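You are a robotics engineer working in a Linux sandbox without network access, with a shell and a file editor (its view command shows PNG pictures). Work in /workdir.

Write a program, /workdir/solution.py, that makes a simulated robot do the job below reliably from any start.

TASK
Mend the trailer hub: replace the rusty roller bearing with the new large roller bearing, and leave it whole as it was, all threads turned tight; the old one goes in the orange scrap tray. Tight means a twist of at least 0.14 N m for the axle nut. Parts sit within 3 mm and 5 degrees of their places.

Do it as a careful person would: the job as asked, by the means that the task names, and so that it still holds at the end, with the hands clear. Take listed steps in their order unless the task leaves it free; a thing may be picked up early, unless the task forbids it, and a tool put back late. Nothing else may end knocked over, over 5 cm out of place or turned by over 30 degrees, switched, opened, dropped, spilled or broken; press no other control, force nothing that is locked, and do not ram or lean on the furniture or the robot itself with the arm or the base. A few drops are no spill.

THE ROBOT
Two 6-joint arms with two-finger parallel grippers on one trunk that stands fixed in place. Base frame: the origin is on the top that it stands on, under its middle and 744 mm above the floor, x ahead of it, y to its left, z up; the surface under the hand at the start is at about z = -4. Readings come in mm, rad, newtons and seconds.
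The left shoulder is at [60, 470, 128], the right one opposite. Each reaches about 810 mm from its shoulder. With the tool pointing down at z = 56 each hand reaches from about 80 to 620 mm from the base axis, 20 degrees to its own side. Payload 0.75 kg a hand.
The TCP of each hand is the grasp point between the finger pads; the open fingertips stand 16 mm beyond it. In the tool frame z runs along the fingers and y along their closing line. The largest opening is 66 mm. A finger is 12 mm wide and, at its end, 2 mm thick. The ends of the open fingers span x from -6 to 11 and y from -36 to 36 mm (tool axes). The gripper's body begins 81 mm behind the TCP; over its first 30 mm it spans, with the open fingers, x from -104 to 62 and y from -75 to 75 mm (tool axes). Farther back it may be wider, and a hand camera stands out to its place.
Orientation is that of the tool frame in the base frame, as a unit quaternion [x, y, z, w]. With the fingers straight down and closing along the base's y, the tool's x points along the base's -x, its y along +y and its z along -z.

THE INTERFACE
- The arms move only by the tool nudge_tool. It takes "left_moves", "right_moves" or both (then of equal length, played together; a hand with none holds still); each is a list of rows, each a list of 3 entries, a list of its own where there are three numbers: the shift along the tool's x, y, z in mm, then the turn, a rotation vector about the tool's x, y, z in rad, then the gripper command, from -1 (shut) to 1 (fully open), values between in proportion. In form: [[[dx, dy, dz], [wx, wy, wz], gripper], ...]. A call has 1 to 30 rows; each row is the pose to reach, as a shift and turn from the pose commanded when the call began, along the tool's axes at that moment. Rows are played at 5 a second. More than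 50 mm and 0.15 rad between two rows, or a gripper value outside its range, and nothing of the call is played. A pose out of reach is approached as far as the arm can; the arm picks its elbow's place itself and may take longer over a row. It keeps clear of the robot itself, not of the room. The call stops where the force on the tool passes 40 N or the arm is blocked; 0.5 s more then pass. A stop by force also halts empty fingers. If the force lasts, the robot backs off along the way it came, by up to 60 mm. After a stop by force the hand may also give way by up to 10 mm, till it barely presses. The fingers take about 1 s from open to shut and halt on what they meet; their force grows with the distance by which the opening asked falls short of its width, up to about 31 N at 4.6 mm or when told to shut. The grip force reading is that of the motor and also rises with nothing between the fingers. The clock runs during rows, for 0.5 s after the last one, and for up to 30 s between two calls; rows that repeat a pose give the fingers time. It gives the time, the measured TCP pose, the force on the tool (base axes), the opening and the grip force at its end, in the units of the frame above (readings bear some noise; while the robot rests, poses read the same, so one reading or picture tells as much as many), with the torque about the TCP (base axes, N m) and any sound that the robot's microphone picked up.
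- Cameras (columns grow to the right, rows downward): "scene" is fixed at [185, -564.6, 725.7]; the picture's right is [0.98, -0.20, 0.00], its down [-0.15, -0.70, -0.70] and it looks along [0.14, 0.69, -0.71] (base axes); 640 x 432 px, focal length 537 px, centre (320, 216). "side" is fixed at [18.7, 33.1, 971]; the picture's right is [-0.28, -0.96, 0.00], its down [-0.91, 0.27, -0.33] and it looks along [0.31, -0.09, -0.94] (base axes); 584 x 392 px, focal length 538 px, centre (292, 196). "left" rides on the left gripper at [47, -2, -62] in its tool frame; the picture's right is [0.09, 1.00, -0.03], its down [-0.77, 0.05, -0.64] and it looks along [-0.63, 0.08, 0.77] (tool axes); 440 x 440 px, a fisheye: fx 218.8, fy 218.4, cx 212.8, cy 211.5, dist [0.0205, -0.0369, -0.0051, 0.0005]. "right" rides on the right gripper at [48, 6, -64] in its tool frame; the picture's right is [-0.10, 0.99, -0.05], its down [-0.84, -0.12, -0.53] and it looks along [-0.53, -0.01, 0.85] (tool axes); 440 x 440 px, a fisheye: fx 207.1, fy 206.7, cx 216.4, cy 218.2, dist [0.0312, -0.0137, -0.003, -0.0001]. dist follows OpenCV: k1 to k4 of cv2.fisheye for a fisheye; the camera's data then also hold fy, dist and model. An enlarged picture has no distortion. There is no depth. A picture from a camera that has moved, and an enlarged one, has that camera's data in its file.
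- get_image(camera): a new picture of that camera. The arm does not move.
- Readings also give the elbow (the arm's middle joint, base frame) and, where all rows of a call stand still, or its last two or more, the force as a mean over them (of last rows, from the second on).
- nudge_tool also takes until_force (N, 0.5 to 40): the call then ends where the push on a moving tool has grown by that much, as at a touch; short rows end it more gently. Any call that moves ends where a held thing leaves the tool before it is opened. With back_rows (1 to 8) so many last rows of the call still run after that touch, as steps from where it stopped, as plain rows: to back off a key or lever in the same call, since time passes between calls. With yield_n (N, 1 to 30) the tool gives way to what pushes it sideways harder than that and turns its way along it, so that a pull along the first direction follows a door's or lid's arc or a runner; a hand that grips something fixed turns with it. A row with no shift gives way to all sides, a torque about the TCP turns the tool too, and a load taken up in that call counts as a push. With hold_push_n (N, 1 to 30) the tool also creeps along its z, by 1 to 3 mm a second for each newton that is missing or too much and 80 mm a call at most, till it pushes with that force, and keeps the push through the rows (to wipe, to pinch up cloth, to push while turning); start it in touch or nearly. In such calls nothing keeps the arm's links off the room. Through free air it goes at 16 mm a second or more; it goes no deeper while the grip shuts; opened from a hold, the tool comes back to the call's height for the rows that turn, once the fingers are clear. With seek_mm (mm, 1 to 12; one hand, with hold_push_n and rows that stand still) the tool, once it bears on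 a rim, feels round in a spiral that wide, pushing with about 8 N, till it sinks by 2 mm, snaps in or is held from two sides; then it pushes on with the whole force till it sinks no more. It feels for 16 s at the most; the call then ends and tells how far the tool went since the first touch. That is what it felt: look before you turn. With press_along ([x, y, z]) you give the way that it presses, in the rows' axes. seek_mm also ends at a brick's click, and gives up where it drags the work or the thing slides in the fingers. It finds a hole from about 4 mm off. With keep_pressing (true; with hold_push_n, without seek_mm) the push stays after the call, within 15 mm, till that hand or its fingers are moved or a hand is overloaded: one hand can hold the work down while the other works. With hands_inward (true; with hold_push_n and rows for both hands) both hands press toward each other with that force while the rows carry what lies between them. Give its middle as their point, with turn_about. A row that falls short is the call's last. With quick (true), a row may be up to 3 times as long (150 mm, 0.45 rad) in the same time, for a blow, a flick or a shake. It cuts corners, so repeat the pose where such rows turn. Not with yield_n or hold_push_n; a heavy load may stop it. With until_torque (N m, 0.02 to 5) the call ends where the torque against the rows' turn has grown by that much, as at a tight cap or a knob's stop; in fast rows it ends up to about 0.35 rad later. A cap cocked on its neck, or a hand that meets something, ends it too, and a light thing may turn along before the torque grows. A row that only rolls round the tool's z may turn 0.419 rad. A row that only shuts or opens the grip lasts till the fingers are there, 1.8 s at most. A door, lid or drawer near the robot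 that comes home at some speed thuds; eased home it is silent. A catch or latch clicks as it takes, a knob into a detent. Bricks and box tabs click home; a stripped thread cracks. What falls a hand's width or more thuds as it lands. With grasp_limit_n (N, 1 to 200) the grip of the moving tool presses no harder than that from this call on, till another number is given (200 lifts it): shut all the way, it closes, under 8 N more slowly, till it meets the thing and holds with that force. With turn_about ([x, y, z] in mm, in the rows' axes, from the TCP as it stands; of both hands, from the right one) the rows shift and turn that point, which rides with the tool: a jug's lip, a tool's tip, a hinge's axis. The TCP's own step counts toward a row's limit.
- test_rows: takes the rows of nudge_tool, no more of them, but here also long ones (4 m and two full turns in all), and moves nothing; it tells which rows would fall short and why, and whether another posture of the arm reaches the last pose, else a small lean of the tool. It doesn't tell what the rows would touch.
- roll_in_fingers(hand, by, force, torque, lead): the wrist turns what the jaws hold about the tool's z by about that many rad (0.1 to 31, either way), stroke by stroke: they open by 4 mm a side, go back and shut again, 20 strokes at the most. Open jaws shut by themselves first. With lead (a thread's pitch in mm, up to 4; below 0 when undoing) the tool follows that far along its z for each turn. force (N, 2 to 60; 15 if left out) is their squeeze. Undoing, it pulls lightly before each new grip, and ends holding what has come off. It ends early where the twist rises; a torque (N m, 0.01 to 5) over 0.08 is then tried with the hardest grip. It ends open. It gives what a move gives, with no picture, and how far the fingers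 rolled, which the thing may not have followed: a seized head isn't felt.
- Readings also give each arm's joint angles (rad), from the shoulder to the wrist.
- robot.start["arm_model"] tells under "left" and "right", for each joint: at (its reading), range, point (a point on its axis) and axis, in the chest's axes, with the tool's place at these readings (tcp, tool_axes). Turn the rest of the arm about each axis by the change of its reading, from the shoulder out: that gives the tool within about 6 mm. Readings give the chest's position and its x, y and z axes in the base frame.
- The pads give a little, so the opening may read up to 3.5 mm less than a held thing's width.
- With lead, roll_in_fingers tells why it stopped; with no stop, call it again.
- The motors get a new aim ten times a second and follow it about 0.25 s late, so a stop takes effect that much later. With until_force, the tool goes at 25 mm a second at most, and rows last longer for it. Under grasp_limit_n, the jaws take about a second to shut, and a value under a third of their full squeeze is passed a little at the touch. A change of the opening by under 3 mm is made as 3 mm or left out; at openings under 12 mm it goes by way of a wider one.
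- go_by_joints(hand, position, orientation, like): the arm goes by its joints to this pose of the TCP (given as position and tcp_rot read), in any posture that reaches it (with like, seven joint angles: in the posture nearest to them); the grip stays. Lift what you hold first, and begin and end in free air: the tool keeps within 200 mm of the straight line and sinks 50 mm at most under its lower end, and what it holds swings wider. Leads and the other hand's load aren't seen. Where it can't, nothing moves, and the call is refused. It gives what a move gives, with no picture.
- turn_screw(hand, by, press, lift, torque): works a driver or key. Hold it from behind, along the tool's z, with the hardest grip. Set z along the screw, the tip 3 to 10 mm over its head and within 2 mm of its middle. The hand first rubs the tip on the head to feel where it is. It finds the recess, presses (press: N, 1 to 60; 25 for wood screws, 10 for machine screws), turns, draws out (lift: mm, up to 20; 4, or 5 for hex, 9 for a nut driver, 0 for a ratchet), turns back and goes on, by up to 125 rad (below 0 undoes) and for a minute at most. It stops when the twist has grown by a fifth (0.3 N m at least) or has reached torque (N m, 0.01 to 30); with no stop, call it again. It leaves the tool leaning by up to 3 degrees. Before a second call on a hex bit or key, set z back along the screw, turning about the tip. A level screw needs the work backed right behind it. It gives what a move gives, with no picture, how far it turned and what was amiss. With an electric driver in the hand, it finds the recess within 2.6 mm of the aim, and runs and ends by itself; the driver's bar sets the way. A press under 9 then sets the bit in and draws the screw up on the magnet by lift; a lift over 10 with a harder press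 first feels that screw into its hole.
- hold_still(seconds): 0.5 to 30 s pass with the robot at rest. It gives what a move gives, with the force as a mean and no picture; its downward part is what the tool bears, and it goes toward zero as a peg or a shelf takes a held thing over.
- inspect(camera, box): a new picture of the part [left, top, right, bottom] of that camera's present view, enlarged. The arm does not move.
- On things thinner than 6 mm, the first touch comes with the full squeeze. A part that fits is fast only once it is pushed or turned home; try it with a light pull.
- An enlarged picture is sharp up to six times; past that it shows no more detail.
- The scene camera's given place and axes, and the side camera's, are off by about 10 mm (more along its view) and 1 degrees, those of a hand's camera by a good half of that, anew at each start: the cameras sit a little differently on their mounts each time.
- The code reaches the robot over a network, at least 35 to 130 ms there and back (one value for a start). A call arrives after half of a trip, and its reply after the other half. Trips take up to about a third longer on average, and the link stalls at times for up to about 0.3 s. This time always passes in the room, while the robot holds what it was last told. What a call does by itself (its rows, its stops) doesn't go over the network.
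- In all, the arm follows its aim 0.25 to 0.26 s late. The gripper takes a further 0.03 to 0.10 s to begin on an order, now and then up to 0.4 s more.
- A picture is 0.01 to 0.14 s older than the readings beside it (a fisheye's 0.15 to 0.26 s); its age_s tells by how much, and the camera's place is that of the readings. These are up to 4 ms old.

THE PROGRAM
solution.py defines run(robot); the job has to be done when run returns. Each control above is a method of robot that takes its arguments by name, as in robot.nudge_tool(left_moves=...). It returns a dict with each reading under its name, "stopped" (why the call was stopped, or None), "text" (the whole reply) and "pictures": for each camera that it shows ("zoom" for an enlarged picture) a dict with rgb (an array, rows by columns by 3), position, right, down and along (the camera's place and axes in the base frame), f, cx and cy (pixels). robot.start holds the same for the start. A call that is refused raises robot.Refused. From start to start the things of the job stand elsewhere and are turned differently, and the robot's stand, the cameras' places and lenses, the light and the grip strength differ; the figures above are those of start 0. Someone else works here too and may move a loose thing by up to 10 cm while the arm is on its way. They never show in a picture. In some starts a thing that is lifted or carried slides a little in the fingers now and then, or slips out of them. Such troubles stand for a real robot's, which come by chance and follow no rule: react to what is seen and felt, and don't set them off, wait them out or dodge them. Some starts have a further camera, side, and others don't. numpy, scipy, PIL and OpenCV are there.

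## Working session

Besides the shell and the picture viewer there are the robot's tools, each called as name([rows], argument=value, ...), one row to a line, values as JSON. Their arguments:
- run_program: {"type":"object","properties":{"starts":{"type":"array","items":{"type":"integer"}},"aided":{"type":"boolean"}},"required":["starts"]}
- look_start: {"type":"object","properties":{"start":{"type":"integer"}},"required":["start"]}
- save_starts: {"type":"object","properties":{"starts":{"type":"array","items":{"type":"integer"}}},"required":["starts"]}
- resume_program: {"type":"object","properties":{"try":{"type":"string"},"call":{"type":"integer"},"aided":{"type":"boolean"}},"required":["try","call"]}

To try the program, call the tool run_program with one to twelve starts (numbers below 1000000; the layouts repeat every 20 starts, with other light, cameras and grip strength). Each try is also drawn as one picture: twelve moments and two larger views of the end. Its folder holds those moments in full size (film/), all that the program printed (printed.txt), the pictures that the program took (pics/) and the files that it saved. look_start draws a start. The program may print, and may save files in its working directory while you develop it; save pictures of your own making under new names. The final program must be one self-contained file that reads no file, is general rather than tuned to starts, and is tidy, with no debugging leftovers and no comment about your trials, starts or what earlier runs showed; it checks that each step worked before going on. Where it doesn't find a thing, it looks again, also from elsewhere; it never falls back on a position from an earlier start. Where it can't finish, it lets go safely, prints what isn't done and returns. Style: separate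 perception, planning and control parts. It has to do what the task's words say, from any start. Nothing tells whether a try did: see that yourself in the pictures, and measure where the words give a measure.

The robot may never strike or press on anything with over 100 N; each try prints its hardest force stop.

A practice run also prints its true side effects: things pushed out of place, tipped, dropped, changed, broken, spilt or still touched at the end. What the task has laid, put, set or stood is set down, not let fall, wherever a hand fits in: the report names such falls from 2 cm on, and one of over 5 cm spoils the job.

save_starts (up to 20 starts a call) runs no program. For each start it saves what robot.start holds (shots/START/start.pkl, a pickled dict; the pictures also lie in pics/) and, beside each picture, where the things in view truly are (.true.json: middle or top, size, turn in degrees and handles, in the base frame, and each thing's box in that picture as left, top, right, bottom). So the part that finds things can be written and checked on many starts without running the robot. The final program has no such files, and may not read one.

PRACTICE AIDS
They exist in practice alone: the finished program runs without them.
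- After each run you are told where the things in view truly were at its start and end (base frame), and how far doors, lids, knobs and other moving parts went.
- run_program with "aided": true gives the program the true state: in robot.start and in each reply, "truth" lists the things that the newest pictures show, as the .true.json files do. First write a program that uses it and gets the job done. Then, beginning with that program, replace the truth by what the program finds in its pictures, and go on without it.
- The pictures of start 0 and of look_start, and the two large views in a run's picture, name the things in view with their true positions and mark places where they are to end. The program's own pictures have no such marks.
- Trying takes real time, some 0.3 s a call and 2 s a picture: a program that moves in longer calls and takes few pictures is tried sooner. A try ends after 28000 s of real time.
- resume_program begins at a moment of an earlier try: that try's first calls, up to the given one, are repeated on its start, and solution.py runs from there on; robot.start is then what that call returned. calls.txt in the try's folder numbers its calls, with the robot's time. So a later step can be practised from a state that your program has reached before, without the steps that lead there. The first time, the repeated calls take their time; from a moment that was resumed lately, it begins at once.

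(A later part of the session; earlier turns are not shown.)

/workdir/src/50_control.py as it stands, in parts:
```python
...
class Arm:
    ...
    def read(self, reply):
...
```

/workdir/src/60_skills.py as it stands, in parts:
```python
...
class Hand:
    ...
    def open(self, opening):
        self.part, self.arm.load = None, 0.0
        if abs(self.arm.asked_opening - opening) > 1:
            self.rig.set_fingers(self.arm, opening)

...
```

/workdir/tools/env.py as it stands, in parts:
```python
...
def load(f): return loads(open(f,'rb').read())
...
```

```bash
cd /workdir && cat src/20_views.py src/30_shapes.py
```

```text
# =============================================================================
# Perception: cameras and self-calibration
# =============================================================================


class View:
    """One picture with its lens and its pose in the base frame."""

    def __init__(self, picture):
        self.rgb = np.ascontiguousarray(picture["rgb"], dtype=np.uint8)
        self.size = np.array(self.rgb.shape[1::-1])
        axes = np.column_stack([picture["right"], picture["down"], picture["along"]])
        self.pose = Pose(picture["position"], nearest_rotation(axes))
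        self.focal = np.array([picture["f"], picture.get("fy", picture["f"])], float)
        self.centre = np.array([picture["cx"], picture["cy"]]) - 0.5
        self.dist = picture.get("dist") if picture.get("model") == "fisheye" else None
        self.gains = np.ones(3)  # what makes grey things look grey
        self.tool = None         # for a hand's camera: the pose of that hand ...
        self.opening = None      # ... and the opening of its fingers

    def _bend(self, angle):
        return 1 + sum(k * angle ** (2 * i + 2) for i, k in enumerate(self.dist))

    def project(self, points):
        v = (np.asarray(points, float) - self.pose.p) @ self.pose.R
        if self.dist is None:
            return v[..., :2] / np.maximum(v[..., 2:], 1e-3) * self.focal + self.centre
        off = np.linalg.norm(v[..., :2], axis=-1, keepdims=True) + 1e-12
        angle = np.minimum(np.arctan2(off, v[..., 2:]), 1.35)
        return v[..., :2] / off * angle * self._bend(angle) * self.focal + self.centre

    def own_rays(self, pixels):
        """Directions of the pixels in the camera's own axes."""
        m = (np.asarray(pixels, float) - self.centre) / self.focal
        if self.dist is None:
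            return unit(np.concatenate([m, np.ones_like(m[..., :1])], -1))
        bent = angle = np.linalg.norm(m, axis=-1, keepdims=True) + 1e-12
        for _ in range(8):
            angle = np.minimum(bent / self._bend(angle), 1.35)
        return np.concatenate([m / bent * np.sin(angle), np.cos(angle)], -1)

    def rays(self, pixels):
        return self.own_rays(pixels) @ self.pose.R.T

    def pixels_per_mm(self, point):
        return self.focal[0] / np.linalg.norm(point - self.pose.p)

    def shows(self, points, margin=3):
        """Which points lie in the picture."""
        pixels = self.project(points)
        inside = np.all((pixels >= margin) & (pixels < self.size - margin), axis=-1)
        ahead = unit(np.asarray(points, float) - self.pose.p) @ self.pose.axis > 0.3
        if self.dist is not None:
            inside &= np.linalg.norm(pixels - self.centre, axis=-1) < 0.96 * self.focal[0] - margin
        return inside & ahead

    def box_around(self, points, pose):
        """The box that holds the points as seen from a pose; None if enlarging it gains nothing."""
        pixels = self.project((self.pose @ pose.inverse()).apply(points))
        low = np.clip(np.floor(pixels.min(0)), 0, self.size - 24)
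        high = np.clip(np.ceil(pixels.max(0)), low + 24, self.size)
        return [int(v) for v in np.r_[low, high]] if max(high - low) < 1.35 * self.focal[0] else None


def sample(image, pixels):
    """Bilinear samples of an image at pixels of any shape (..., 2)."""
    flat = np.asarray(pixels, np.float32).reshape(-1, 2)
    rows = len(flat) // 1024 + 1
    grid = np.zeros((rows * 1024, 2), np.float32)
    grid[:len(flat)] = np.clip(flat, -1, 4000)
    values = cv2.remap(image, grid.reshape(rows, 1024, 2), None, cv2.INTER_LINEAR,
                       borderMode=cv2.BORDER_REPLICATE)
    return values.reshape((-1,) + image.shape[2:])[:len(flat)].reshape(
        np.shape(pixels)[:-1] + image.shape[2:])


def white_balance(views):
    """The colour gains under which the nearly grey pixels of these pictures are grey."""
    pixels = np.vstack([view.rgb[::4, ::4].reshape(-1, 3) for view in views]).astype(float)
    tints = np.log(pixels[(pixels.min(1) > 70) & (pixels.max(1) < 245)])
    tints -= tints.mean(1, keepdims=True)
    cast = np.zeros(3)
    for reach in (0.14, 0.12, 0.1, 0.1, 0.1):
        cast = np.vstack([cast, tints[np.linalg.norm(tints - cast, axis=1) < reach]]).mean(0)
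    return np.exp(-cast)


# Hue and its tolerance in degrees, and the saturation from which on the hue counts.
PAINTS = {"red": (-3, 17, 0.25), "orange": (25, 12, 0.35), "brass": (52, 19, 0.18),
          "rust": (20, 16, 0.2), "mat": (162, 45, 0.1)}


@functools.lru_cache(maxsize=8)
def paint_map(view, paint):
    """For each pixel, how well it has the paint (0 to 1)."""
    colours = cv2.GaussianBlur((view.rgb * view.gains / 255).astype(np.float32), (0, 0), 1.0)
    hue, saturation, value = cv2.split(cv2.cvtColor(colours, cv2.COLOR_RGB2HSV))
    if paint == "black":
        dull = np.clip((0.62 - value) / 0.12, 0, 1) * np.clip((0.32 - saturation) / 0.06, 0, 1)
        return dull * np.clip(2 - 2 * paint_map(view, "mat"), 0, 1)
    wanted, tolerance, least = PAINTS[paint]
    return (np.exp(-(wrapped(hue - wanted, 360) / tolerance) ** 4)
            * np.clip((saturation - least) / 0.08, 0, 1) * np.clip(value / 0.06 - 1, 0, 1))


def find_features(view):
    """SIFT features of a fisheye picture, found in an angle-true projection of it."""
    size, focal = 760, 330.0

    def directions(pixels):
        m = (pixels - size / 2) / focal
        off = np.linalg.norm(m, axis=-1, keepdims=True) + 1e-9
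        angle = 2 * np.arctan(off / 2)
        return np.concatenate([m / off * np.sin(angle), np.cos(angle)], -1)

    far = view.pose.apply(1000 * directions(np.dstack(np.meshgrid(*[np.arange(size)] * 2))))
    grey = cv2.remap(cv2.cvtColor(view.rgb, cv2.COLOR_RGB2GRAY),
                     view.project(far).astype(np.float32), None, cv2.INTER_CUBIC)
    usable = view.shows(far, 6) & ~behind_fingers(view, far, 8.0)
    sift = cv2.SIFT_create(nfeatures=1200, contrastThreshold=0.012)
    points, descriptors = sift.detectAndCompute(grey, usable.astype(np.uint8))
    if descriptors is None:
        return np.zeros((0, 3)), np.zeros((0, 128), np.float32)
    descriptors = np.sqrt(descriptors / descriptors.sum(1, keepdims=True))
    return directions(np.array([p.pt for p in points]) - 0.25), descriptors


def match_features(a, b):
    """Index pairs of descriptors that are each other's clear best match."""
    if min(len(a), len(b)) < 3:
        return np.zeros(0, int), np.zeros(0, int)
    distance = np.maximum(2 - 2 * a @ b.T, 0)
    best, rows = distance.argmin(1), np.arange(len(a))
    clear = distance[rows, best] < 0.55 * np.partition(distance, 1, axis=1)[:, 1]
    clear &= distance.argmin(0)[best] == rows
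    return rows[clear], best[clear]


def behind_fingers(view, points, margin):
    """Which points a hand camera's own fingers may hide."""
    hidden = np.zeros(np.shape(points)[:-1], bool)
    if view.tool is None:
        return hidden
    to_tool = view.tool.inverse()
    eye = to_tool.apply(view.pose.p)
    ray = to_tool.apply(points) - eye
    for normals, reaches in finger_wedges(view.opening):
        rates = ray @ normals.T + 1e-9
        crossings = (reaches + margin - normals @ eye) / rates
        hidden |= np.where(rates < 0, crossings, 0).max(-1) < np.where(rates > 0, crossings, 1).min(-1)
    return hidden


@dataclass
class Shot:
    """A hand camera's picture with the arm's readings, for the calibration."""
    hand: str
    view: View
    chain: Chain
    q: np.ndarray


class Calibration:
    """Finds the joints' zero errors and the cameras' true mounts from features of the room.

    Per hand the unknowns are six joint offsets, the camera's shift and turn on the
    tool, and a shift of the whole arm, each in units of its likely size.
    """

    SIZES = np.r_[0.006, 0.01, 0.01, 0.06, 0.06, 0.06, [5.0] * 3, [0.006] * 3, [8.0] * 3]

    def __init__(self, mounts):
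        self.given_mounts = mounts
        self.x = np.zeros(2 * len(self.SIZES))
        self.shots, self.features = [], []
        self.pairs, self.rays = np.zeros((0, 2), int), np.zeros((0, 2, 3))
        self.covariance = np.eye(len(self.x))

    def add(self, shot):
        rays, descriptors = find_features(shot.view)
        for k, (other_rays, other_descriptors) in enumerate(self.features):
            if np.linalg.norm(shot.view.pose.p - self.shots[k].view.pose.p) < 25:
                continue
            mine, theirs = match_features(descriptors, other_descriptors)
            if len(mine) >= 12:
                self.pairs = np.vstack([self.pairs, np.tile([len(self.shots), k], (len(mine), 1))])
                self.rays = np.vstack([self.rays, np.stack([rays[mine], other_rays[theirs]], 1)])
        self.shots.append(shot)
        self.features.append((rays, descriptors))

    def result(self, hand, x=None):
        """Joint offsets, camera mount and shift of one arm."""
        own = (self.x if x is None else x).reshape(2, -1)[HANDS.index(hand)] * self.SIZES
        given = self.given_mounts[hand]
        return own[:6], Pose(given.p + own[6:9], turn(own[9:12]) @ given.R), own[12:]

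    def _sight_lines(self, x):
        results = {hand: self.result(hand, x) for hand in HANDS}
        cameras = []
        for shot in self.shots:
            offsets, mount, shift = results[shot.hand]
            cameras.append(shot.chain.forward(shot.q + offsets)[0].shifted(shift) @ mount)
        places = np.array([c.p for c in cameras])[self.pairs]
        axes = np.array([c.R for c in cameras])[self.pairs]
        return places, np.einsum("nkij,nkj->nki", axes, self.rays)

    def _misses(self, x):
        """By what angle each pair of matched sight lines misses meeting."""
        places, rays = self._sight_lines(x)
        base = unit(places[:, 1] - places[:, 0])
        a, b = np.cross(base, rays[:, 0]), np.cross(base, rays[:, 1])
        return np.sum(a * rays[:, 1], 1) / np.sqrt(np.sum(a * a + b * b, 1) + 1e-3)

    def solve(self):
        for spread in (0.05, 0.03, 0.02, 0.01, 0.006, 0.003, 0.002, 0.0015, 0.0015, 0.0015):
            weight = 1 / (1 + (self._misses(self.x) / spread) ** 2) / spread
            self.x, self.covariance = gauss_newton(
                lambda x: np.r_[weight * self._misses(x), x], self.x, 1)

    def room_points(self):
        """The matched features' places, where the two sight lines cross well."""
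        places, rays = self._sight_lines(self.x)
        normal = np.cross(rays[:, 0], rays[:, 1])
        sine = np.linalg.norm(normal, axis=1)
        depth = np.sum(np.cross(places[:, 1] - places[:, 0], rays[:, 1]) * normal, 1) / (sine ** 2 + 1e-9)
        good = (np.abs(self._misses(self.x)) < 0.002) & (sine > 0.15) & (depth > 80)
        return (places[:, 0] + rays[:, 0] * depth[:, None])[good]


# =============================================================================
# Perception: fitting the outlines of turned parts to pictures
# =============================================================================


class Shape:
    """A turned part. Its outline lists (radius, height, marks) once round the section.

    The mark "o" tells that this corner shows as a circle. Of the face from it to the next
    corner, "|" tells that it shows against the background, "*" that it has the part's paint.
    """

    GRID = 8      # cells per mm of the section's raster
    PERIOD = 0.0  # the turn after which it looks the same again; zero if it is round

    def __init__(self, paint, outline):
        self.paint, self.outline = paint, outline
        self.corners = np.array([corner[:2] for corner in outline], float)
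        self.radius, self.height = self.corners.max(0)
        section = np.zeros((int(self.height * self.GRID) + 8, int(self.radius * self.GRID) + 4), np.uint8)
        cv2.fillPoly(section, [np.round(self.corners * self.GRID + [0, 4]).astype(np.int32)], 1)
        self.section = cv2.erode(section, np.ones((5, 5), np.uint8)) > 0
        rings, painted = [], []
        for a, b, (_, _, marks) in zip(self.corners, np.roll(self.corners, -1, 0), outline):
            count = int(np.linalg.norm(b - a) / 5) + 1
            for r, z in a + (np.arange(count)[:, None] + 0.5) / count * (b - a):
                rings.append(ring(r, z))
                painted.append("*" in marks)
        self.skin, self.painted = np.vstack(rings), np.repeat(painted, len(rings[0]))

    def contains(self, points):
        rows, columns = self.section.shape
        row = np.clip(np.round(points[..., 2] * self.GRID) + 4, 0, rows - 1)
        column = np.minimum(np.round(np.hypot(points[..., 0], points[..., 1]) * self.GRID), columns - 1)
        return self.section[row.astype(int), column.astype(int)]

    def edges(self, eye):
        """Points on the edges that may show from the eye, and the edges' directions."""
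        points, directions = [np.zeros((0, 3))], [np.zeros((0, 3))]
        for k, (r, z, marks) in enumerate(self.outline):
            if "o" in marks:
                angles = np.linspace(0, 2 * np.pi, 60, endpoint=False)
                points.append(ring(r, z, angles))
                directions.append(ring(1, 0, angles + np.pi / 2))
            if "|" in marks:
                r2, z2 = self.corners[(k + 1) % len(self.corners)]
                grazing = (r + (r2 - r) * (eye[2] - z) / (z2 - z)) / max(np.hypot(*eye[:2]), 1e-6)
                for side in (-1, 1) if abs(grazing) < 0.95 else ():
                    angle = np.arctan2(eye[1], eye[0]) + side * np.arccos(grazing)
                    a, b = ring(r, z, [angle]), ring(r2, z2, [angle])
                    points.append(a + np.linspace(0.15, 0.85, 6)[:, None] * (b - a))
                    directions.append(np.repeat(unit(b - a), 6, axis=0))
        return np.vstack(points), np.vstack(directions)


class NutShape(Shape):
    """A turned part with six flats; a corner lies on its x axis."""

    PERIOD = np.pi / 3

    def __init__(self, paint, outline):
        super().__init__(paint, outline)
        self.skin[:, :2] /= np.maximum(self._beyond_flats(self.skin), 1)[:, None]

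    def _beyond_flats(self, points):
        normals = ring(1, 0, np.radians([30, 90, 150]))
        return np.abs(points @ normals.T).max(-1) / (self.radius * np.cos(np.pi / 6))

    def contains(self, points):
        return super().contains(points) & (self._beyond_flats(points) < 0.97)

    def edges(self, eye):
        low, high = (ring(self.radius, z, np.arange(6) * self.PERIOD) for z in (0.5, self.height - 0.5))
        a, b = np.vstack([low, high, low]), np.vstack([np.roll(low, 1, 0), np.roll(high, 1, 0), high])
        points, directions = super().edges(eye)
        return (np.vstack([points] + [a + part * (b - a) for part in np.linspace(0.15, 0.85, 7)]),
                np.vstack([directions] + [unit(b - a)] * 7))


class HubShape(Shape):
    """A turned part with four wheel studs, one of them on its x axis."""

    PERIOD = np.pi / 2
    STUD_CIRCLE, STUD_RADIUS, STUD_TOP = 40.9, 3.6, 35.0

    def __init__(self, paint, outline):
        super().__init__(paint, outline)
        middles = ring(self.STUD_CIRCLE, 0, np.arange(4) * self.PERIOD)
        self.stud_tops = np.vstack([ring(self.STUD_RADIUS, self.STUD_TOP) + middle for middle in middles])
        self.skin = np.vstack([self.skin, self.stud_tops])
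        self.painted = np.zeros(len(self.skin), bool)

    def edges(self, eye):
        points, directions = super().edges(eye)
        return np.vstack([points, self.stud_tops]), np.vstack([directions] + [np.cross(UP, ring(1, 0))] * 4)


@dataclass
class Body:
    """A shape at a pose (that of the middle of its foot) and at the size of this start."""
    shape: Shape
    pose: Pose
    scale: float

    def place(self, points):
        return self.pose.apply(np.asarray(points, float) * self.scale)

    def own(self, points):
        return self.pose.inverse().apply(points) / self.scale

    def at(self, pose):
        return Body(self.shape, pose, self.scale)

    def shifted(self, by):
        return self.at(self.pose.shifted(by))

    def turned(self, rotation_vector, about=None):
        return self.at(self.pose.turned(rotation_vector, self.middle if about is None else about))

    def settled(self, ground):
        """The body at rest on this point: on its foot, its side or its head, whichever is nearest."""
        body = self.turned(unit(np.cross(self.pose.axis, UP)) * wrapped(self.pose.tilt, np.pi / 2))
        return body.shifted(ground - body.ground)

    @property
    def askew(self):
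        return self.pose.tilt > 0.3

    @property
    def fallen(self):
        return self.pose.tilt > np.pi / 4

    @property
    def on_its_side(self):
        return abs(self.pose.tilt - np.pi / 2) < np.pi / 4

    @property
    def ground(self):
        """The point under its middle on which it would rest."""
        return self.middle - UP * (self.radius if self.on_its_side else self.shape.height * self.scale / 2)

    @property
    def middle(self):
        return self.place(UP * self.shape.height / 2)

    @property
    def radius(self):
        return self.shape.radius * self.scale

    @property
    def skin(self):
        return self.place(self.shape.skin)

    def hull(self, margin):
        """Points all round it, about so far off."""
        outward = self.skin[::2] - self.middle
        return self.middle + outward + margin * unit(outward)

    def heights(self):
        """The z of its lowest and of its highest point."""
        r, z = self.shape.corners.T * self.scale
        along, across = self.pose.p[2] + z * self.pose.axis[2], r * np.sin(self.pose.tilt)
        return (along - across).min(), (along + across).max()


def in_sight(view, points, bodies):
    """Which points are in the picture and hidden by none of the bodies or fingers."""
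    seen = view.shows(points) & ~behind_fingers(view, points, 1.5)
    steps = np.r_[np.arange(0.5, 8, 0.5), np.arange(8, 150, 2.0)]
    to_eye = view.pose.p - points
    distance = np.linalg.norm(to_eye, axis=1)
    way = points[:, None] + unit(to_eye)[:, None] * np.minimum(steps, distance[:, None])[..., None]
    for body in bodies:
        seen &= ~body.shape.contains(body.own(way)).any(1)
    return seen


def visible_edges(view, body, others):
    """The body's edge points that the view shows (own axes), and their normals in the picture."""
    points, directions = body.shape.edges(body.own(view.pose.p))
    seen = in_sight(view, body.place(points), [body, *others])
    points, directions = points[seen], directions[seen]
    along = unit(view.project(body.place(points + 0.1 * directions)) - view.project(body.place(points)))
    return points, along[:, ::-1] * [1, -1]


def slopes(view, blur):
    """The picture's colour gradients: three channels across, then three down."""
    image = cv2.GaussianBlur(16 * np.sqrt(view.rgb.astype(np.float32) + 8), (0, 0), blur)
    gain = blur / 3.2
    return [cv2.Sobel(image, cv2.CV_32F, *order, scale=gain) for order in ((1, 0), (0, 1))]


def edge_strength(gradients, pixels, normals):
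    """How strongly the picture changes across the edges, less what it does along them."""
    gx, gy = (sample(g, pixels) for g in gradients)
    nx, ny = normals[..., :1].astype(np.float32), normals[..., 1:].astype(np.float32)
    across = np.linalg.norm(gx * nx + gy * ny, axis=-1)
    along = np.linalg.norm(gx * ny - gy * nx, axis=-1)
    return across, np.maximum(across - 2 * along, 0)


def nearest_edges(gradients, pixels, normals, span):
    """The offset along each normal to the likeliest edge, and how sure that edge is (0 to 1)."""
    offsets = np.arange(-np.ceil(span) - 1, np.ceil(span) + 2)
    across, clean = edge_strength(gradients, pixels[:, None] + offsets[:, None] * normals[:, None],
                                  normals[:, None])
    before, here, after = across[:, :-2], across[:, 1:-1], across[:, 2:]
    sureness = ((here >= before) & (here > after)) * clean[:, 1:-1] ** 2 / (clean[:, 1:-1] ** 2 + 50)
    fine = offsets[1:-1] + np.clip(0.5 * (before - after) / np.minimum(before - 2 * here + after, -1e-6), -1, 1)
    pick = np.arange(len(pixels)), (sureness * np.exp(-(fine / span) ** 2)).argmax(1)
    return fine[pick], sureness[pick]


def fit_bodies(views, build, doubt, others=()):
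    """Find the x for which the edges of the bodies build(x) lie on those of the pictures.

    `doubt` tells how far each entry of x may lie from zero. Gives the bodies, and the
    share of their edge points that the pictures bear out.
    """
    x, doubt = np.zeros(len(doubt)), np.array(doubt, float)
    for reach in (2.5, 1.8, 1.2, 0.8, 0.5, 0.5):
        bodies, found, support = build(x), [], []
        for view, (k, body) in itertools.product(views, enumerate(bodies)):
            points, normals = visible_edges(view, body, [*bodies[:k], *bodies[k + 1:], *others])
            if len(points):
                pixels = view.project(body.place(points))
                span = max(2.0, reach * view.pixels_per_mm(body.middle))
                offsets, sureness = nearest_edges(slopes(view, 1.2), pixels, normals, span)
                weights = np.sqrt(sureness / (1 + (2 * offsets / span) ** 2)) / (1.5 * span)
                found.append((view, k, points, normals, pixels + offsets[:, None] * normals, weights))
                support += list(sureness)

        def residual(y):
            moved = build(y)
            return np.concatenate([y / doubt] + [
                weights * np.sum((view.project(moved[k].place(points)) - goal) * normals, 1)
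                for view, k, points, normals, goal, weights in found])

        x = gauss_newton(residual, x, 2)[0]
    return build(x), sum(support) / max(len(support), 90 * len(views))


def fit_pose(views, body, doubt, others=(), axes=np.eye(3)):
    """Fit a body's pose. `doubt` gives mm along and degrees about the axes."""
    bodies, support = fit_bodies(
        views, lambda x: [body.turned(axes @ np.radians(x[3:])).shifted(axes @ x[:3])], doubt, others)
    return bodies[0], support


def edge_scores(view, body, shifts, blur, others):
    """For trial shifts of the body: how well its edges show (0 to 1)."""
    points, normals = visible_edges(view, body, others)
    gradients = slopes(view, max(1, round(blur * view.pixels_per_mm(body.middle))))
    scores = []
    for some in np.array_split(shifts, len(shifts) // 1500 + 1):
        clean = edge_strength(gradients, view.project(body.place(points) + some[:, None]), normals)[1]
        scores.append((clean / (clean + 15)).sum(1) / max(len(points), 40))
    return np.concatenate(scores)


def paint_scores(view, body, shifts, others):
    """For trial shifts of the body: how much of its paint shows on it, and how much around it.

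    Black is also in holes and shadows, so brass that shows in its stead tells against it.
    """
    def share(paint, points):
        pixels = view.project(points + shifts[:, None])
        return sample(paint_map(view, paint), pixels).sum(1) / max(len(points), 8)

    paint = body.shape.paint
    if paint is None:
        return 1.0, 1.0
    painted = body.skin[body.shape.painted]
    painted = painted[in_sight(view, painted, [body, *others])]
    outward = ring(1, 0) @ turn_onto(UP, unit(view.pose.p - body.middle)).T
    around = body.middle + outward * (((body.skin - body.middle) @ outward.T).max(0) + 4)[:, None]
    against = 8 * share("brass", painted) if paint == "black" else 0.0
    return share(paint, painted) - against, share(paint, around)


def best_trials(views, bodies, shifts, blur, others, count=1):
    """Try each of the bodies at each of the shifts; gives the best ones that lie apart."""
    scores = np.zeros((len(bodies), len(shifts)))
    for view, (k, body) in itertools.product(views, enumerate(bodies)):
        on, around = paint_scores(view, body, shifts, others)
        scores[k] += edge_scores(view, body, shifts, blur, others) + 0.4 * (on - around)
    best = []
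    while len(best) < count and np.isfinite(scores).any():
        k, j = np.unravel_index(scores.argmax(), scores.shape)
        best.append(bodies[k].shifted(shifts[j]))
        scores[:, np.linalg.norm(shifts - shifts[j], axis=1) < 6 * blur] = -np.inf
    return best


@dataclass
class Sighting:
    body: Body
    support: float  # the share of its edges that show
    paint: float    # the share of its painted faces that have the paint

    @property
    def sure(self):
        return self.support > 0.42 and self.paint > 0.25

    @property
    def worth(self):
        return self.support + min(self.paint, 0.4)


def likeliest(sightings, head_start):
    """The first sighting, unless another is better by so much."""
    return max(sightings, key=lambda sighting: sighting.worth + head_start * (sighting is sightings[0]))


def locate(views, bodies, shifts, step, doubt, others=(), axes=np.eye(3)):
    """Search for a part among trial poses and shifts that lie `step` apart, then fit it.

    The first of the bodies is the likeliest; another pose has to be clearly better.
    """
    sightings = []
    spin = min(bodies[0].shape.PERIOD / 2, np.radians(3 * doubt[5]))
    for body in [bodies[0], *best_trials(views, bodies, shifts, step / 2, others, 3)]:
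        spins = [body.turned(body.pose.axis * angle) for angle in lattice([0, 0, spin], 0.08)[:, 2]]
        body = best_trials(views, spins, lattice([1, 1, 0], 1) * step / 3, 0.7, others)[0]
        body, support = fit_pose(views, body, doubt, others, axes)
        paint = np.mean([paint_scores(view, body, np.zeros((1, 3)), others)[0] for view in views])
        sightings.append(Sighting(body, support, paint))
    return likeliest(sightings, 0.03)
```

```bash
cd /workdir && cat tools/fits.py tools/env.py; python3 tools/fits.py runs/064_start140 68,69,70,71,75,80 4 400
```

```text
# fits.py [run] sel cols size : overlays of fits
exec(open('tools/env.py').read())
a=sys.argv[1:]
R=a.pop(0) if a and a[0].startswith('runs') else sorted(glob.glob('runs/*'))[-1]
V=load(R+'/views.pkl');F=load(R+'/fits.pkl');print(len(F))
sel=eval('np.r_['+a[0]+']') if a and a[0]!='all' else range(len(F))
ims=[];L=[]
for k in sel:
    if k<len(F):
        for j in F[k][0]: ims.append(overlay(V[j],F[k][1]));L.append(f'#{k} v{j} {F[k][2]:.2f}')
sheet(ims,cols=int(a[1]) if len(a)>1 else 4,size=int(a[2]) if len(a)>2 else 340,labels=L)
import os
os.environ['OMP_NUM_THREADS']=os.environ['OPENBLAS_NUM_THREADS']='1'
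import glob,time
for _f in sorted(glob.glob('src/*.py'))+['devhooks.py']: exec(compile(open(_f).read(),_f,'exec'))
def load(f): return loads(open(f,'rb').read())
def sheet(ims,out='view/a.png',cols=4,labels=None,size=None):
    ims=[np.ascontiguousarray(i).copy() for i in ims]
    if size: ims=[cv2.resize(i,None,fx=size/max(i.shape[:2]),fy=size/max(i.shape[:2]),interpolation=cv2.INTER_AREA) for i in ims]
    h=max(i.shape[0] for i in ims);w=max(i.shape[1] for i in ims);cols=min(cols,len(ims));M=np.zeros((h*-(-len(ims)//cols),w*cols,3),np.uint8)
    for k,i in enumerate(ims):
        if labels is not None:
            cv2.putText(i,str(labels[k]),(3,14),0,0.45,(0,0,0),3);cv2.putText(i,str(labels[k]),(3,14),0,0.45,(255,255,0),1)
        M[k//cols*h:,k%cols*w:][:i.shape[0],:i.shape[1]]=i
    cv2.imwrite(out,M[...,::-1])
def overlay(v,bodies,others=(),col=(0,255,0),im=None):
    im=v.rgb.copy() if im is None else im
    for b in bodies:
        p,n=visible_edges(v,b,list(bodies)+list(others))
        for u in v.project(b.place(p)): cv2.circle(im,tuple(np.round(u*16).astype(int)),12,col,-1,cv2.LINE_AA,4)
    return im
106
```

View /workdir/view/a.png

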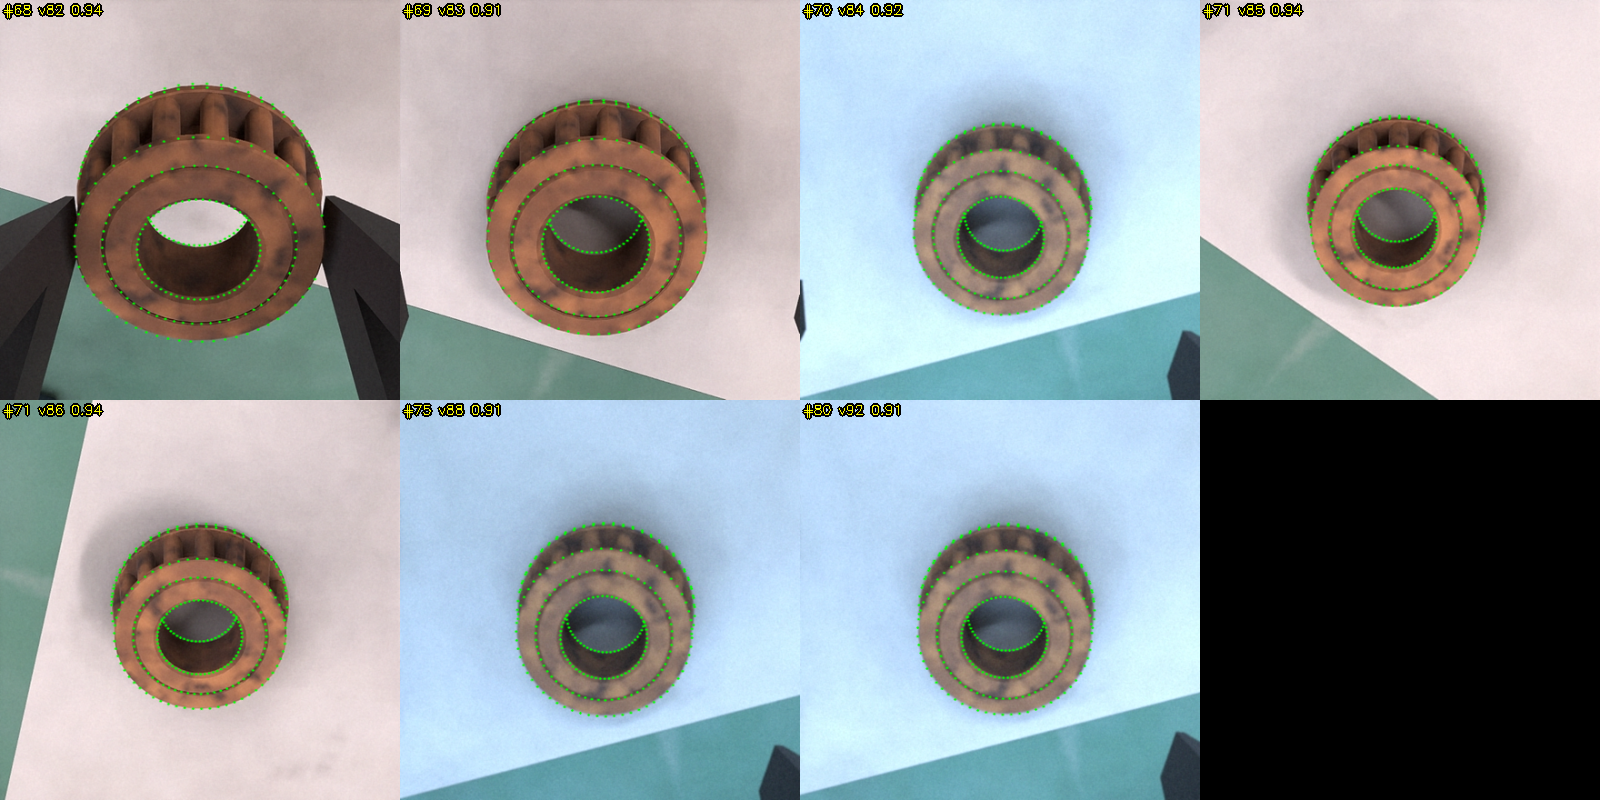

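```bash
cd /workdir && cat src/50_control.py; cat > /tmp/g.py <<'E'
exec(open('tools/env.py').read())
V=load('runs/064_start140/views.pkl')
for k in (82,83,84,85,88):
    v=V[k]; print(k, v.gains, v.rgb[:40,:40].mean((0,1)), v.dist is None)
E
python3 /tmp/g.py
```

```text
# =============================================================================
# Control: the arms
# =============================================================================

STIFFNESS = np.array([43, 350, 250, 78, 37, 10.4])  # of the joints, in N m per rad
SHOULDER_PACE = 0.05  # the shoulder's longest step in a row; under a load it is slower


class Arm:
    """What is known of one arm: its readings, its errors and what it was last told."""

    def __init__(self, hand, start):
        self.hand = hand
        self.chain = Chain(start["arm_model"][hand], np.array(start["chest position"]))
        self.given_mount = self.chain.tool.inverse() @ View(start["pictures"][hand]).pose
        self.offsets, self.mount, self.shift = np.zeros(6), self.given_mount, np.zeros(3)
        self.gains = np.ones(3)
        self.learnt_leads = np.zeros((2, 6))
        self.load = 0.0
        self.read(start)
        self.asked_opening = self.opening
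        self.forget_aim()

    def forget_aim(self):
        """At the start and after a stop, the arm's aim is only known to lie near its readings."""
        self.aim, self.aim_known = self.q.copy(), False

    def read(self, reply):
        name = self.hand + "_"
        q = np.array(reply[name + "joint angles"])[self.chain.joints]
        tool, jacobian = self.chain.forward(q)
        axes = Rotation.from_quat(reply[name + "tcp_rot"]).as_matrix()
        miss = np.r_[reply[name + "position"] - tool.p, turn_of(axes @ tool.R.T)]
        trust = np.repeat([0.004, 0.8], 3)
        self.q = q + np.linalg.lstsq(np.vstack([trust[:, None] * jacobian, np.eye(6)]),
                                     np.r_[trust * miss, np.zeros(6)], rcond=None)[0]
        self.opening = reply[name + "gripper_width"]
        self.force = np.array(reply[name + "wrist_force"])
        self.torque = np.array(reply[name + "torque"])

    def pose_at(self, q):
        return self.chain.forward(q + self.offsets)[0].shifted(self.shift)

    @property
    def pose(self):
        """Where the tool truly is."""
        return self.pose_at(self.q)

    def joints_for(self, pose, near=None, elbow=0.29):
        """The readings at which the tool truly has this pose; None if it is out of reach."""
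        q = self.chain.solve(pose.shifted(-self.shift), (self.q if near is None else near) + self.offsets)
        if q is None:
            return None
        q -= self.offsets
        low, high = self.chain.limits.T
        return q if q[2] > elbow and np.all((q > low + 0.03) & (q < high - 0.03)) else None

    def bearing_to(self, point):
        x, y = (np.asarray(point)[:2] - self.chain.shoulder[:2])
        return np.arctan2(y, x)

    def yaw(self, pose):
        """How far a tool pose is turned from facing away from the shoulder."""
        return wrapped(pose.heading - self.bearing_to(pose.p))

    def reaches(self, pose, elbow=0.7, wrist=0.15):
        """Whether the arm can take this pose clear of its own foot, with elbow and wrist bent by so much."""
        if abs(self.yaw(pose)) > 2.75 or level_distance(pose.p, self.chain.shoulder) < 150:
            return False
        side = SIDE[self.hand]
        usual = np.array([-side * self.bearing_to(pose.p), 0.4, 1.3, 0.0, 1.4, side * self.yaw(pose)])
        q = self.joints_for(pose, usual, elbow)
        return q is not None and q[4] > wrist

    def within_reach(self, pose):
        """The pose, with the wrist drawn toward the shoulder as far as is needed to reach it."""
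        across = np.cross(unit((pose.p - self.chain.shoulder) * [1, 1, 0]), UP)
        for lean in np.arange(0, 0.9, 0.03):
            leaning = pose.turned(across * lean, pose.apply(PAD))
            if self.reaches(leaning, 0.5):
                return leaning
        raise Failure(f"the {self.hand} hand cannot reach {np.round(pose.p)}")

    def lift_per_newton(self, q):
        """The change of the joints' aims that makes the tool bear upward with one newton."""
        return self.chain.forward(q + self.offsets)[1][2] / 1000 / STIFFNESS

    def leads(self, q):
        """How far each joint's aim must lead it against friction and weight (back, forth)."""
        reach = np.linalg.norm((self.chain.forward(q)[0].p - self.chain.shoulder)[:2])
        usual = [[-2.5, -0.085 * reach, -13, -2, -3, -2], [2.5, 4 - 0.02 * reach, 0, 2, 3, 2]]
        for_the_load = np.outer([2.3, 0.8], self.load * self.lift_per_newton(q))
        return np.array(usual) / 1000 + for_the_load + self.learnt_leads

    def aims_along(self, path):
        """Joint aims that take the sticking joints along a path, and each joint's last way."""
        aims, aim, q, ways = [], self.aim.copy(), self.q.copy(), np.full(6, -1)
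        for wanted in path:
            moving = np.abs(wanted - q) > 0.0007
            ways[moving] = (wanted > q)[moving]
            q[moving] = wanted[moving]
            aim = np.where(moving, wanted + self.leads(wanted)[ways, np.arange(6)], aim)
            aims.append(aim)
        return aims, ways

    def learn_leads(self, ways, before):
        change = self.aim - self.q - self.leads(self.q)
        for joint, way in enumerate(ways):
            if way >= 0 and abs(self.q[joint] - before[joint]) > 0.004:
                self.learnt_leads[way, joint] += 0.3 * change[way, joint]
                self.learnt_leads[1 - way, joint] += 0.15 * change[way, joint]

    def in_short_steps(self, aims):
        """The aims, with more put between those that lie too far apart for one row."""
        steps = [self.aim]
        for aim in aims:
            move = self.chain.forward(steps[-1])[0].inverse() @ self.chain.forward(aim)[0]
            count = int(max(np.linalg.norm(move.p) / 45, np.linalg.norm(turn_of(move.R)) / 0.146)) + 1
            steps += list(np.linspace(steps[-1], aim, count + 1)[1:])
        return steps[1:]

    def rows(self, aims):
        origin = self.chain.forward(self.aim)[0].inverse()
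        steps = [origin @ self.chain.forward(aim)[0] for aim in aims]
        grip = float(np.clip(2 * self.asked_opening / FULL_OPENING - 1, -1, 1))
        return [[step.p.tolist(), turn_of(step.R).tolist(), grip] for step in steps]

    def _turn_between(self, begin, goal):
        """The turn about the vertical, the way round that the wrist can go, and the tip that remains."""
        spin = self.yaw(goal) - self.yaw(begin) + self.bearing_to(goal.p) - self.bearing_to(begin.p)
        return spin * UP, turn_of(turn(-spin * UP) @ goal.R @ begin.R.T)

    def poses_between(self, begin, goal, parts):
        """Poses that take the fingertips straight from one pose to another."""
        spin, tip = self._turn_between(begin, goal)
        for part in parts:
            R = turn(part * spin) @ turn(part * tip) @ begin.R
            yield Pose((1 - part) * begin.apply(PAD) + part * goal.apply(PAD) - R @ PAD, R)

    def straight_path(self, goal, pace, turning_pace):
        """Joint angles that take the fingertips straight to the goal, easing in and out."""
        begin = self.pose
        spin, tip = np.linalg.norm(self._turn_between(begin, goal), axis=1)
        distance = np.linalg.norm(goal.apply(PAD) - begin.apply(PAD))
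        length = max(distance / pace, np.hypot(spin, 1.4 * tip) / turning_pace)
        steps = np.ones(int(np.ceil(length + 1e-6)))
        if length > 0.5:
            steps = np.r_[0.5, steps[1:], 0.5, 0.2]
        path = [self.q]
        for pose in self.poses_between(begin, goal, np.cumsum(steps) / steps.sum()):
            q = self.joints_for(pose, path[-1], min(0.3, self.q[2] - 0.02))
            q = self.joints_for(self.within_reach(pose), path[-1]) if q is None else q
            if q is None:
                raise Failure(f"the {self.hand} hand finds no way to {np.round(goal.p)}")
            rows = int(abs(q[1] - path[-1][1]) * (1 + self.load / 2) / SHOULDER_PACE) + 1
            path += list(np.linspace(path[-1], q, rows + 1)[1:])
        return path[1:]


class Rig:
    """Moves the arms and takes pictures, all in true (calibrated) poses."""

    def __init__(self, robot):
        self.robot = robot
        self.arms = {hand: Arm(hand, robot.start) for hand in HANDS}
        self.lenses = {hand: View(robot.start["pictures"][hand]) for hand in HANDS}
        self.at_rest = True
        self.zoom_gains = np.ones(3)  # enlarged pictures have a colour cast of their own
        self.clip_sounds = []         # a clip pops as it lets go, and snaps as it takes

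    def call(self, name, **arguments):
        try:
            reply = getattr(self.robot, name)(**arguments)
        except self.robot.Refused as refusal:
            raise Failure(f"{name} was refused: {refusal}") from refusal
        if "left_position" in reply:
            for arm in self.arms.values():
                arm.read(reply)
        self.clip_sounds += re.findall("pop|snap", str(reply.get("heard")))
        return reply

    def play(self, aims, **options):
        """Send joint aims ({arm: [aim, ...]}) as rows. Gives why it stopped, or None."""
        aims = {arm: arm.in_short_steps(own) for arm, own in aims.items()}
        count = max(map(len, aims.values()))
        for first in range(0, count, 30):
            rows = range(first, min(first + 30, count))
            chunk = {arm: [own[min(k, len(own) - 1)] for k in rows] for arm, own in aims.items()}
            moves = {arm.hand + "_moves": arm.rows(own) for arm, own in chunk.items()}
            reply = self.call("nudge_tool", **moves, **options)
            stopped = reply["stopped"] or ("a row fell short" if "out of reach" in reply["text"] else None)
            self.at_rest = False
            for arm, own in chunk.items():
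                arm.aim = own[-1]
            if stopped:
                for arm in chunk:
                    arm.forget_aim()
                return stopped
        return None

    def glide(self, goals, pace=30.0, free=True, turning_pace=0.135, **options):
        """Move tools ({arm: pose}) straight. `free` tells that they touch nothing at the end."""
        plans = {arm: arm.aims_along(arm.straight_path(goal, pace, turning_pace))
                 for arm, goal in goals.items()}
        before = {arm: arm.q for arm in goals}
        stopped = self.play({arm: aims for arm, (aims, _) in plans.items()}, **options)
        if free and not stopped:
            for arm, (_, ways) in plans.items():
                arm.learn_leads(ways, before[arm])
        return stopped

    def trim(self, arm, place, point=PAD, within=0.6, height=1.0, tries=10):
        """Edge a point of the tool to a place by the three joints that take the finest steps."""
        for _ in range(tries):
            tool = arm.pose
            miss = place - tool.apply(point)
            if np.linalg.norm(miss[:2]) < within and abs(miss[2]) < height:
                return True
            jacobian = arm.chain.forward(arm.q + arm.offsets)[1]
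            rates = jacobian[:3] + np.cross(jacobian[3:].T, tool.R @ point).T
            step = np.zeros(6)
            if abs(miss[2]) < height:
                step[[0, 4]] = np.linalg.solve(rates[:2, [0, 4]], miss[:2])
            else:
                step[[0, 2, 4]] = np.linalg.solve(rates[:, [0, 2, 4]], miss)
            step *= np.abs(step) * np.linalg.norm(rates, axis=0) > within / 2
            step *= min(0.7, 0.03 / (np.abs(step).max() + 1e-9))
            leads = arm.leads(arm.q)
            taut = arm.q + leads.mean(0) + 0.25 * np.sign(step) * np.ptp(leads, axis=0)
            aim = np.where((taut - arm.aim) * step > 0, taut, arm.aim) + step
            if self.play({arm: [aim]}):
                break
        return False

    def restate_aim(self, arm):
        """Tell the arm in free air to stay, so that its aim is exactly known again."""
        aim = arm.q + (arm.leads(arm.q) - arm.learnt_leads).mean(0)
        pose = arm.chain.forward(aim)[0]
        self.call("go_by_joints", hand=arm.hand, position=pose.p.tolist(),
                  orientation=Rotation.from_matrix(pose.R).as_quat().tolist(),
                  like=np.insert(aim, 2, 0.0).tolist())
        arm.aim, arm.aim_known, self.at_rest = aim, True, False

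    def bear(self, arm, force):
        """Pull the tool up (or, below zero, press it down) with about this force where it stands."""
        aim = arm.q + arm.leads(arm.q).mean(0) + force * arm.lift_per_newton(arm.q)
        return self.play({arm: list(np.linspace(arm.aim, aim, 3)[1:])})

    def set_fingers(self, arm, opening, **options):
        arm.asked_opening = min(opening, FULL_OPENING)
        self.play({arm: [arm.aim] * 2}, **options)

    def look(self, arm, around=None):
        """A hand camera's picture with its true pose; an enlarged one if points to show are given."""
        if not self.at_rest:
            self.call("hold_still", seconds=0.6)
            self.at_rest = True
        box = None if around is None else self.lenses[arm.hand].box_around(around, arm.pose @ arm.mount)
        if box is None:
            view = View(self.call("get_image", camera=arm.hand)["pictures"][arm.hand])
        else:
            view = View(self.call("inspect", camera=arm.hand, box=box)["pictures"]["zoom"])
        correction = arm.pose @ arm.chain.forward(arm.q)[0].inverse()
        view.tool = correction @ view.pose @ arm.given_mount.inverse()
        view.pose, view.opening = view.tool @ arm.mount, arm.opening
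        view.gains = arm.gains if box is None else self.zoom_gains
        return view


# Poses of the right hand for the calibration (the left takes them mirrored, one later):
# x, distance from the middle, z, heading, lean and sway in degrees.
SURVEY = [(300, 110, 200, 0, 0, 0), (300, 260, 250, 60, 20, 0), (200, 110, 215, 0, 28, 0),
          (250, 250, 200, -55, 0, 0), (300, 120, 200, -25, -18, 0), (330, 260, 200, 100, 0, 0),
          (260, 110, 210, 30, 0, 18), (200, 250, 210, 10, 12, -20), (270, 120, 205, -50, 8, 12),
          (340, 260, 200, 45, -16, 0), (310, 120, 205, 55, 22, 0), (290, 250, 215, -10, 5, 22)]


def calibrate(rig):
    """Look at the room from many poses and work out where the hands truly are."""
    arms = list(rig.arms.values())
    calibration = Calibration({arm.hand: arm.given_mount for arm in arms})
    for arm in arms:
        rig.restate_aim(arm)
    for k in range(len(SURVEY)):
        goals = {}
        for arm in arms:
            side = SIDE[arm.hand]
            x, y, z, *angles = SURVEY[(k + (side > 0)) % len(SURVEY)]
            goals[arm] = Pose([x, side * y, z], tool_axes(*np.radians(angles) * [-side, 1, -side]))
        rig.glide(goals)
        for arm in arms:
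            view = rig.look(arm)
            calibration.add(Shot(arm.hand, view, arm.chain, arm.chain.solve(view.tool, arm.q)))
    calibration.solve()
    for arm in arms:
        arm.offsets, arm.mount, arm.shift = calibration.result(arm.hand)
        arm.gains = white_balance([shot.view for shot in calibration.shots if shot.hand == arm.hand])
    for shot in calibration.shots:
        arm = rig.arms[shot.hand]
        shot.view.tool = arm.pose_at(shot.q)
        shot.view.pose, shot.view.gains = shot.view.tool @ arm.mount, arm.gains
    return calibration


82 [1. 1. 1.] [222.9 208.7 210. ] True
83 [1. 1. 1.] [206.9 193.3 194.4] True
84 [1. 1. 1.] [193.7 226.7 254. ] True
85 [1. 1. 1.] [214.6 201.5 203.9] True
88 [1. 1. 1.] [174.8 204.6 234. ] True
```

```bash
cd /workdir && cat devhooks.py | head -120; ls runs/064_start140; ls runs/064_start140/pics | head -80 | tr '\n' ' '; grep -n "inspect\|get_image" runs/064_start140/calls.txt | sed -n 20,40p | cut -c1-200
```

```text
# ---- development only ----
import pickle, base64, zlib, io, traceback, sys, time
np.set_printoptions(precision=1,suppress=True,linewidth=220)
DEV={'n':0,'views':[],'fits':[],'robot':None,'verbose':True,'truth':{}}
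class _P(pickle.Pickler):
    def persistent_id(s,o):
        if o is DEV['robot'] and o is not None: return 'robot'
        if isinstance(o,type) and globals().get(o.__name__) is o and o.__module__==Pose.__module__: return 'class:'+o.__name__
        if isinstance(o,(Part,Shape)):
            for k in 'CAP NUT WASHER SMALL HUB RUSTY NEW'.split():
                if o is globals()[k]: return 'class:'+k
                if o is globals()[k].shape: return 'shape:'+k
            if o is SPINDLE: return 'class:SPINDLE'
class _U(pickle.Unpickler):
    def persistent_load(s,p): return DEV['robot'] if p=='robot' else globals()[p[6:]].shape if p[0]=='s' else globals()[p[6:]]
def dumps(o):
    b=io.BytesIO();_P(b).dump(o);return b.getvalue()
def loads(b): return _U(io.BytesIO(b)).load()
def dump(name,o): open(name,'wb').write(dumps(o))
def resumed(robot):
    DEV['robot']=robot
    if globals().get('STATE'):
        DEV['n']=STATE_N
        return loads(zlib.decompress(base64.b64decode(STATE)))
def checkpoint(o,tag=''):
    dump(f"state_{DEV['n']}.pkl",o);print('CHECKPOINT',DEV['n'],tag)
_call=Rig.call
def _dev_call(s,name,**kw):
    r=_call(s,name,**kw);DEV['n']+=1;DEV['last']=r
    DEV.setdefault('log',[]).append((DEV['n'],name,kw,{k:v for k,v in r.items() if k!='pictures'},{h:(a.aim.copy(),a.q.copy()) for h,a in s.arms.items()}))
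    if name=='hold_still' and r.get('heard'): print(f"  [{DEV['n']}] hold heard",r['heard'])
    if 'left_position' in r and name!='hold_still':
        for h,a in s.arms.items():
            if h+'_moves' in kw or kw.get('hand')==h:
                P=a.pose;extra={k:v for k,v in r.items() if not k.startswith(('left_','right_','chest')) and 'joints allow' not in k and not k.startswith('stopped in') and k not in('text','t','pictures','truth','stops so far') and v is not None}
                if extra.get('stopped'): extra['stopped']=extra['stopped'].split('): ',1)[-1].split(';')[0][:70]
                if (DEV['verbose'] and not DEV.get('trim')) or extra: print(f"  [{DEV['n']}] {r['t']:.0f} {h[0]} {name[:2]}{len(kw.get(h+'_moves',[]))} tip={P.apply(PAD)} ax={np.degrees(P.axis[:2])} y={a.yaw(P):.2f} F={np.round(a.force).astype(int)} Tz={a.torque[2]} w={a.opening}",extra or '')
    return r
Rig.call=_dev_call
TRUE_NAMES={'dust cap':CAP,'axle nut':NUT,'axle washer':WASHER,'small roller bearing':SMALL,'trailer hub':HUB,'rusty roller bearing':RUSTY,'large roller bearing':NEW}
_look=Rig.look
def _dev_look(s,arm,*a,**k):
    v=_look(s,arm,*a,**k);v.n=DEV['n'];v.truth=DEV['last'].get('truth');v.name=arm.hand;v.k=len(DEV['views']);DEV['views'].append(v)
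    if DEV['verbose']: truth(v)
    return v
Rig.look=_dev_look
def truth(v):
    out=[]
    for t in v.truth or []:
        if any(k in t['name'] for k in('fuse','leaflet')) or 'centre' not in t: continue
        line=f"{t['name'].replace(' roller bearing','').split()[-1]} {t.get('centre')[:2]} z{t.get('foot_top_z')} y{t.get('yaw')} t{t.get('tilt')}".replace('.0','').replace(', ',',')
        if DEV['truth'].get(t['name'])!=line: out.append(line)
        DEV['truth'][t['name']]=line
    if out: print('   TRUTH',' | '.join(out))
def shape_name(shape): return next((p.name for p in TRUE_NAMES.values() if p.shape is shape),'spindle')
def told(b): return f"{shape_name(b.shape)} c={b.middle[:2]} z={b.heights()[0]:.1f} h={np.degrees(b.pose.heading):.0f} t={np.degrees(b.pose.tilt):.1f}"
_locate=locate
def locate(views,bodies,*a,**k):
    t=time.time();r=_locate(views,bodies,*a,**k);DEV['fits'].append(([getattr(v,'k',0) for v in views],[r.body],r.support))
    print(f"   SEE#{len(DEV['fits'])-1} {told(r.body)} d={r.body.middle-bodies[0].middle} sup={r.support:.2f} paint={r.paint:.2f} {'' if r.sure else 'UNSURE'} {time.time()-t:.1f}s");return r
_calibrate=calibrate
def calibrate(rig):
    v=DEV['verbose'];DEV['verbose']=0;c=_calibrate(rig);DEV['verbose']=v;print('calibrated',len(c.pairs));return c
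_trim=Rig.trim
def _dev_trim(s,arm,place,point=PAD,*a,**k):
    n=DEV['n'];DEV['trim']=1;r=_trim(s,arm,place,point,*a,**k);DEV['trim']=0
    if DEV['verbose'] and DEV['n']>n: print(f"     trim {DEV['n']-n} miss",arm.pose.apply(point)-place)
    return r
Rig.trim=_dev_trim
_run=globals().get('run')
def run(robot):
    try: experiment(robot,resumed(robot))
    except Exception: traceback.print_exc(file=sys.stdout)
    dump('views.pkl',DEV['views']);dump('log.pkl',DEV.get('log'));dump('fits.pkl',DEV['fits'])
    print('.'*10+'\n'*3200)
calls.txt
film
film.png
fits.pkl
log.pkl
pics
printed.txt
solution.py
state_105.pkl
state_187.pkl
state_310.pkl
state_343.pkl
state_388.pkl
state_398.pkl
state_405.pkl
state_415.pkl
state_422.pkl
state_432.pkl
state_439.pkl
state_449.pkl
state_456.pkl
state_466.pkl
state_473.pkl
state_483.pkl
state_490.pkl
state_500.pkl
state_507.pkl
state_69.pkl
state_76.pkl
views.pkl
000_left.json 000_left.png 000_right.json 000_right.png 000_scene.json 000_scene.png 000_side.json 000_side.png 006_left.json 006_left.png 007_right.json 007_right.png 011_left.json 011_left.png 012_right.json 012_right.png 016_left.json 016_left.png 017_right.json 017_right.png 021_left.json 021_left.png 022_right.json 022_right.png 026_left.json 026_left.png 027_right.json 027_right.png 031_left.json 031_left.png 032_right.json 032_right.png 036_left.json 036_left.png 037_right.json 037_right.png 041_left.json 041_left.png 042_right.json 042_right.png 046_left.json 046_left.png 047_right.json 047_right.png 051_left.json 051_left.png 052_right.json 052_right.png 056_left.json 056_left.png 057_right.json 057_right.png 061_left.json 061_left.png 062_right.json 062_right.png 068_zoom.json 068_zoom.png 072_zoom.json 072_zoom.png 076_zoom.json 076_zoom.png 079_zoom.json 079_zoom.png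 083_zoom.json 083_zoom.png 087_zoom.json 087_zoom.png 092_zoom.json 092_zoom.png 095_zoom.json 095_zoom.png 099_zoom.json 099_zoom.png 103_zoom.json 103_zoom.png 119_zoom.json 119_zoom.png 123_zoom.json 123_zoom.png 42:42 63.6 s get_image
45:45 68.4 s get_image
46:46 69.0 s get_image
49:49 74.9 s get_image
50:50 75.5 s get_image
54:54 90.3 s inspect
57:57 95.5 s inspect
60:60 100.7 s inspect
63:63 104.7 s inspect
66:66 108.8 s inspect
69:69 112.7 s inspect
73:73 127.2 s inspect
76:76 131.5 s inspect
79:79 144.3 s inspect
83:83 148.7 s inspect
96:96 172.4 s inspect
100:100 176.0 s inspect
108:108 187.4 s inspect
111:111 191.6 s inspect
114:114 199.8 s inspect
117:117 204.1 s inspect
```

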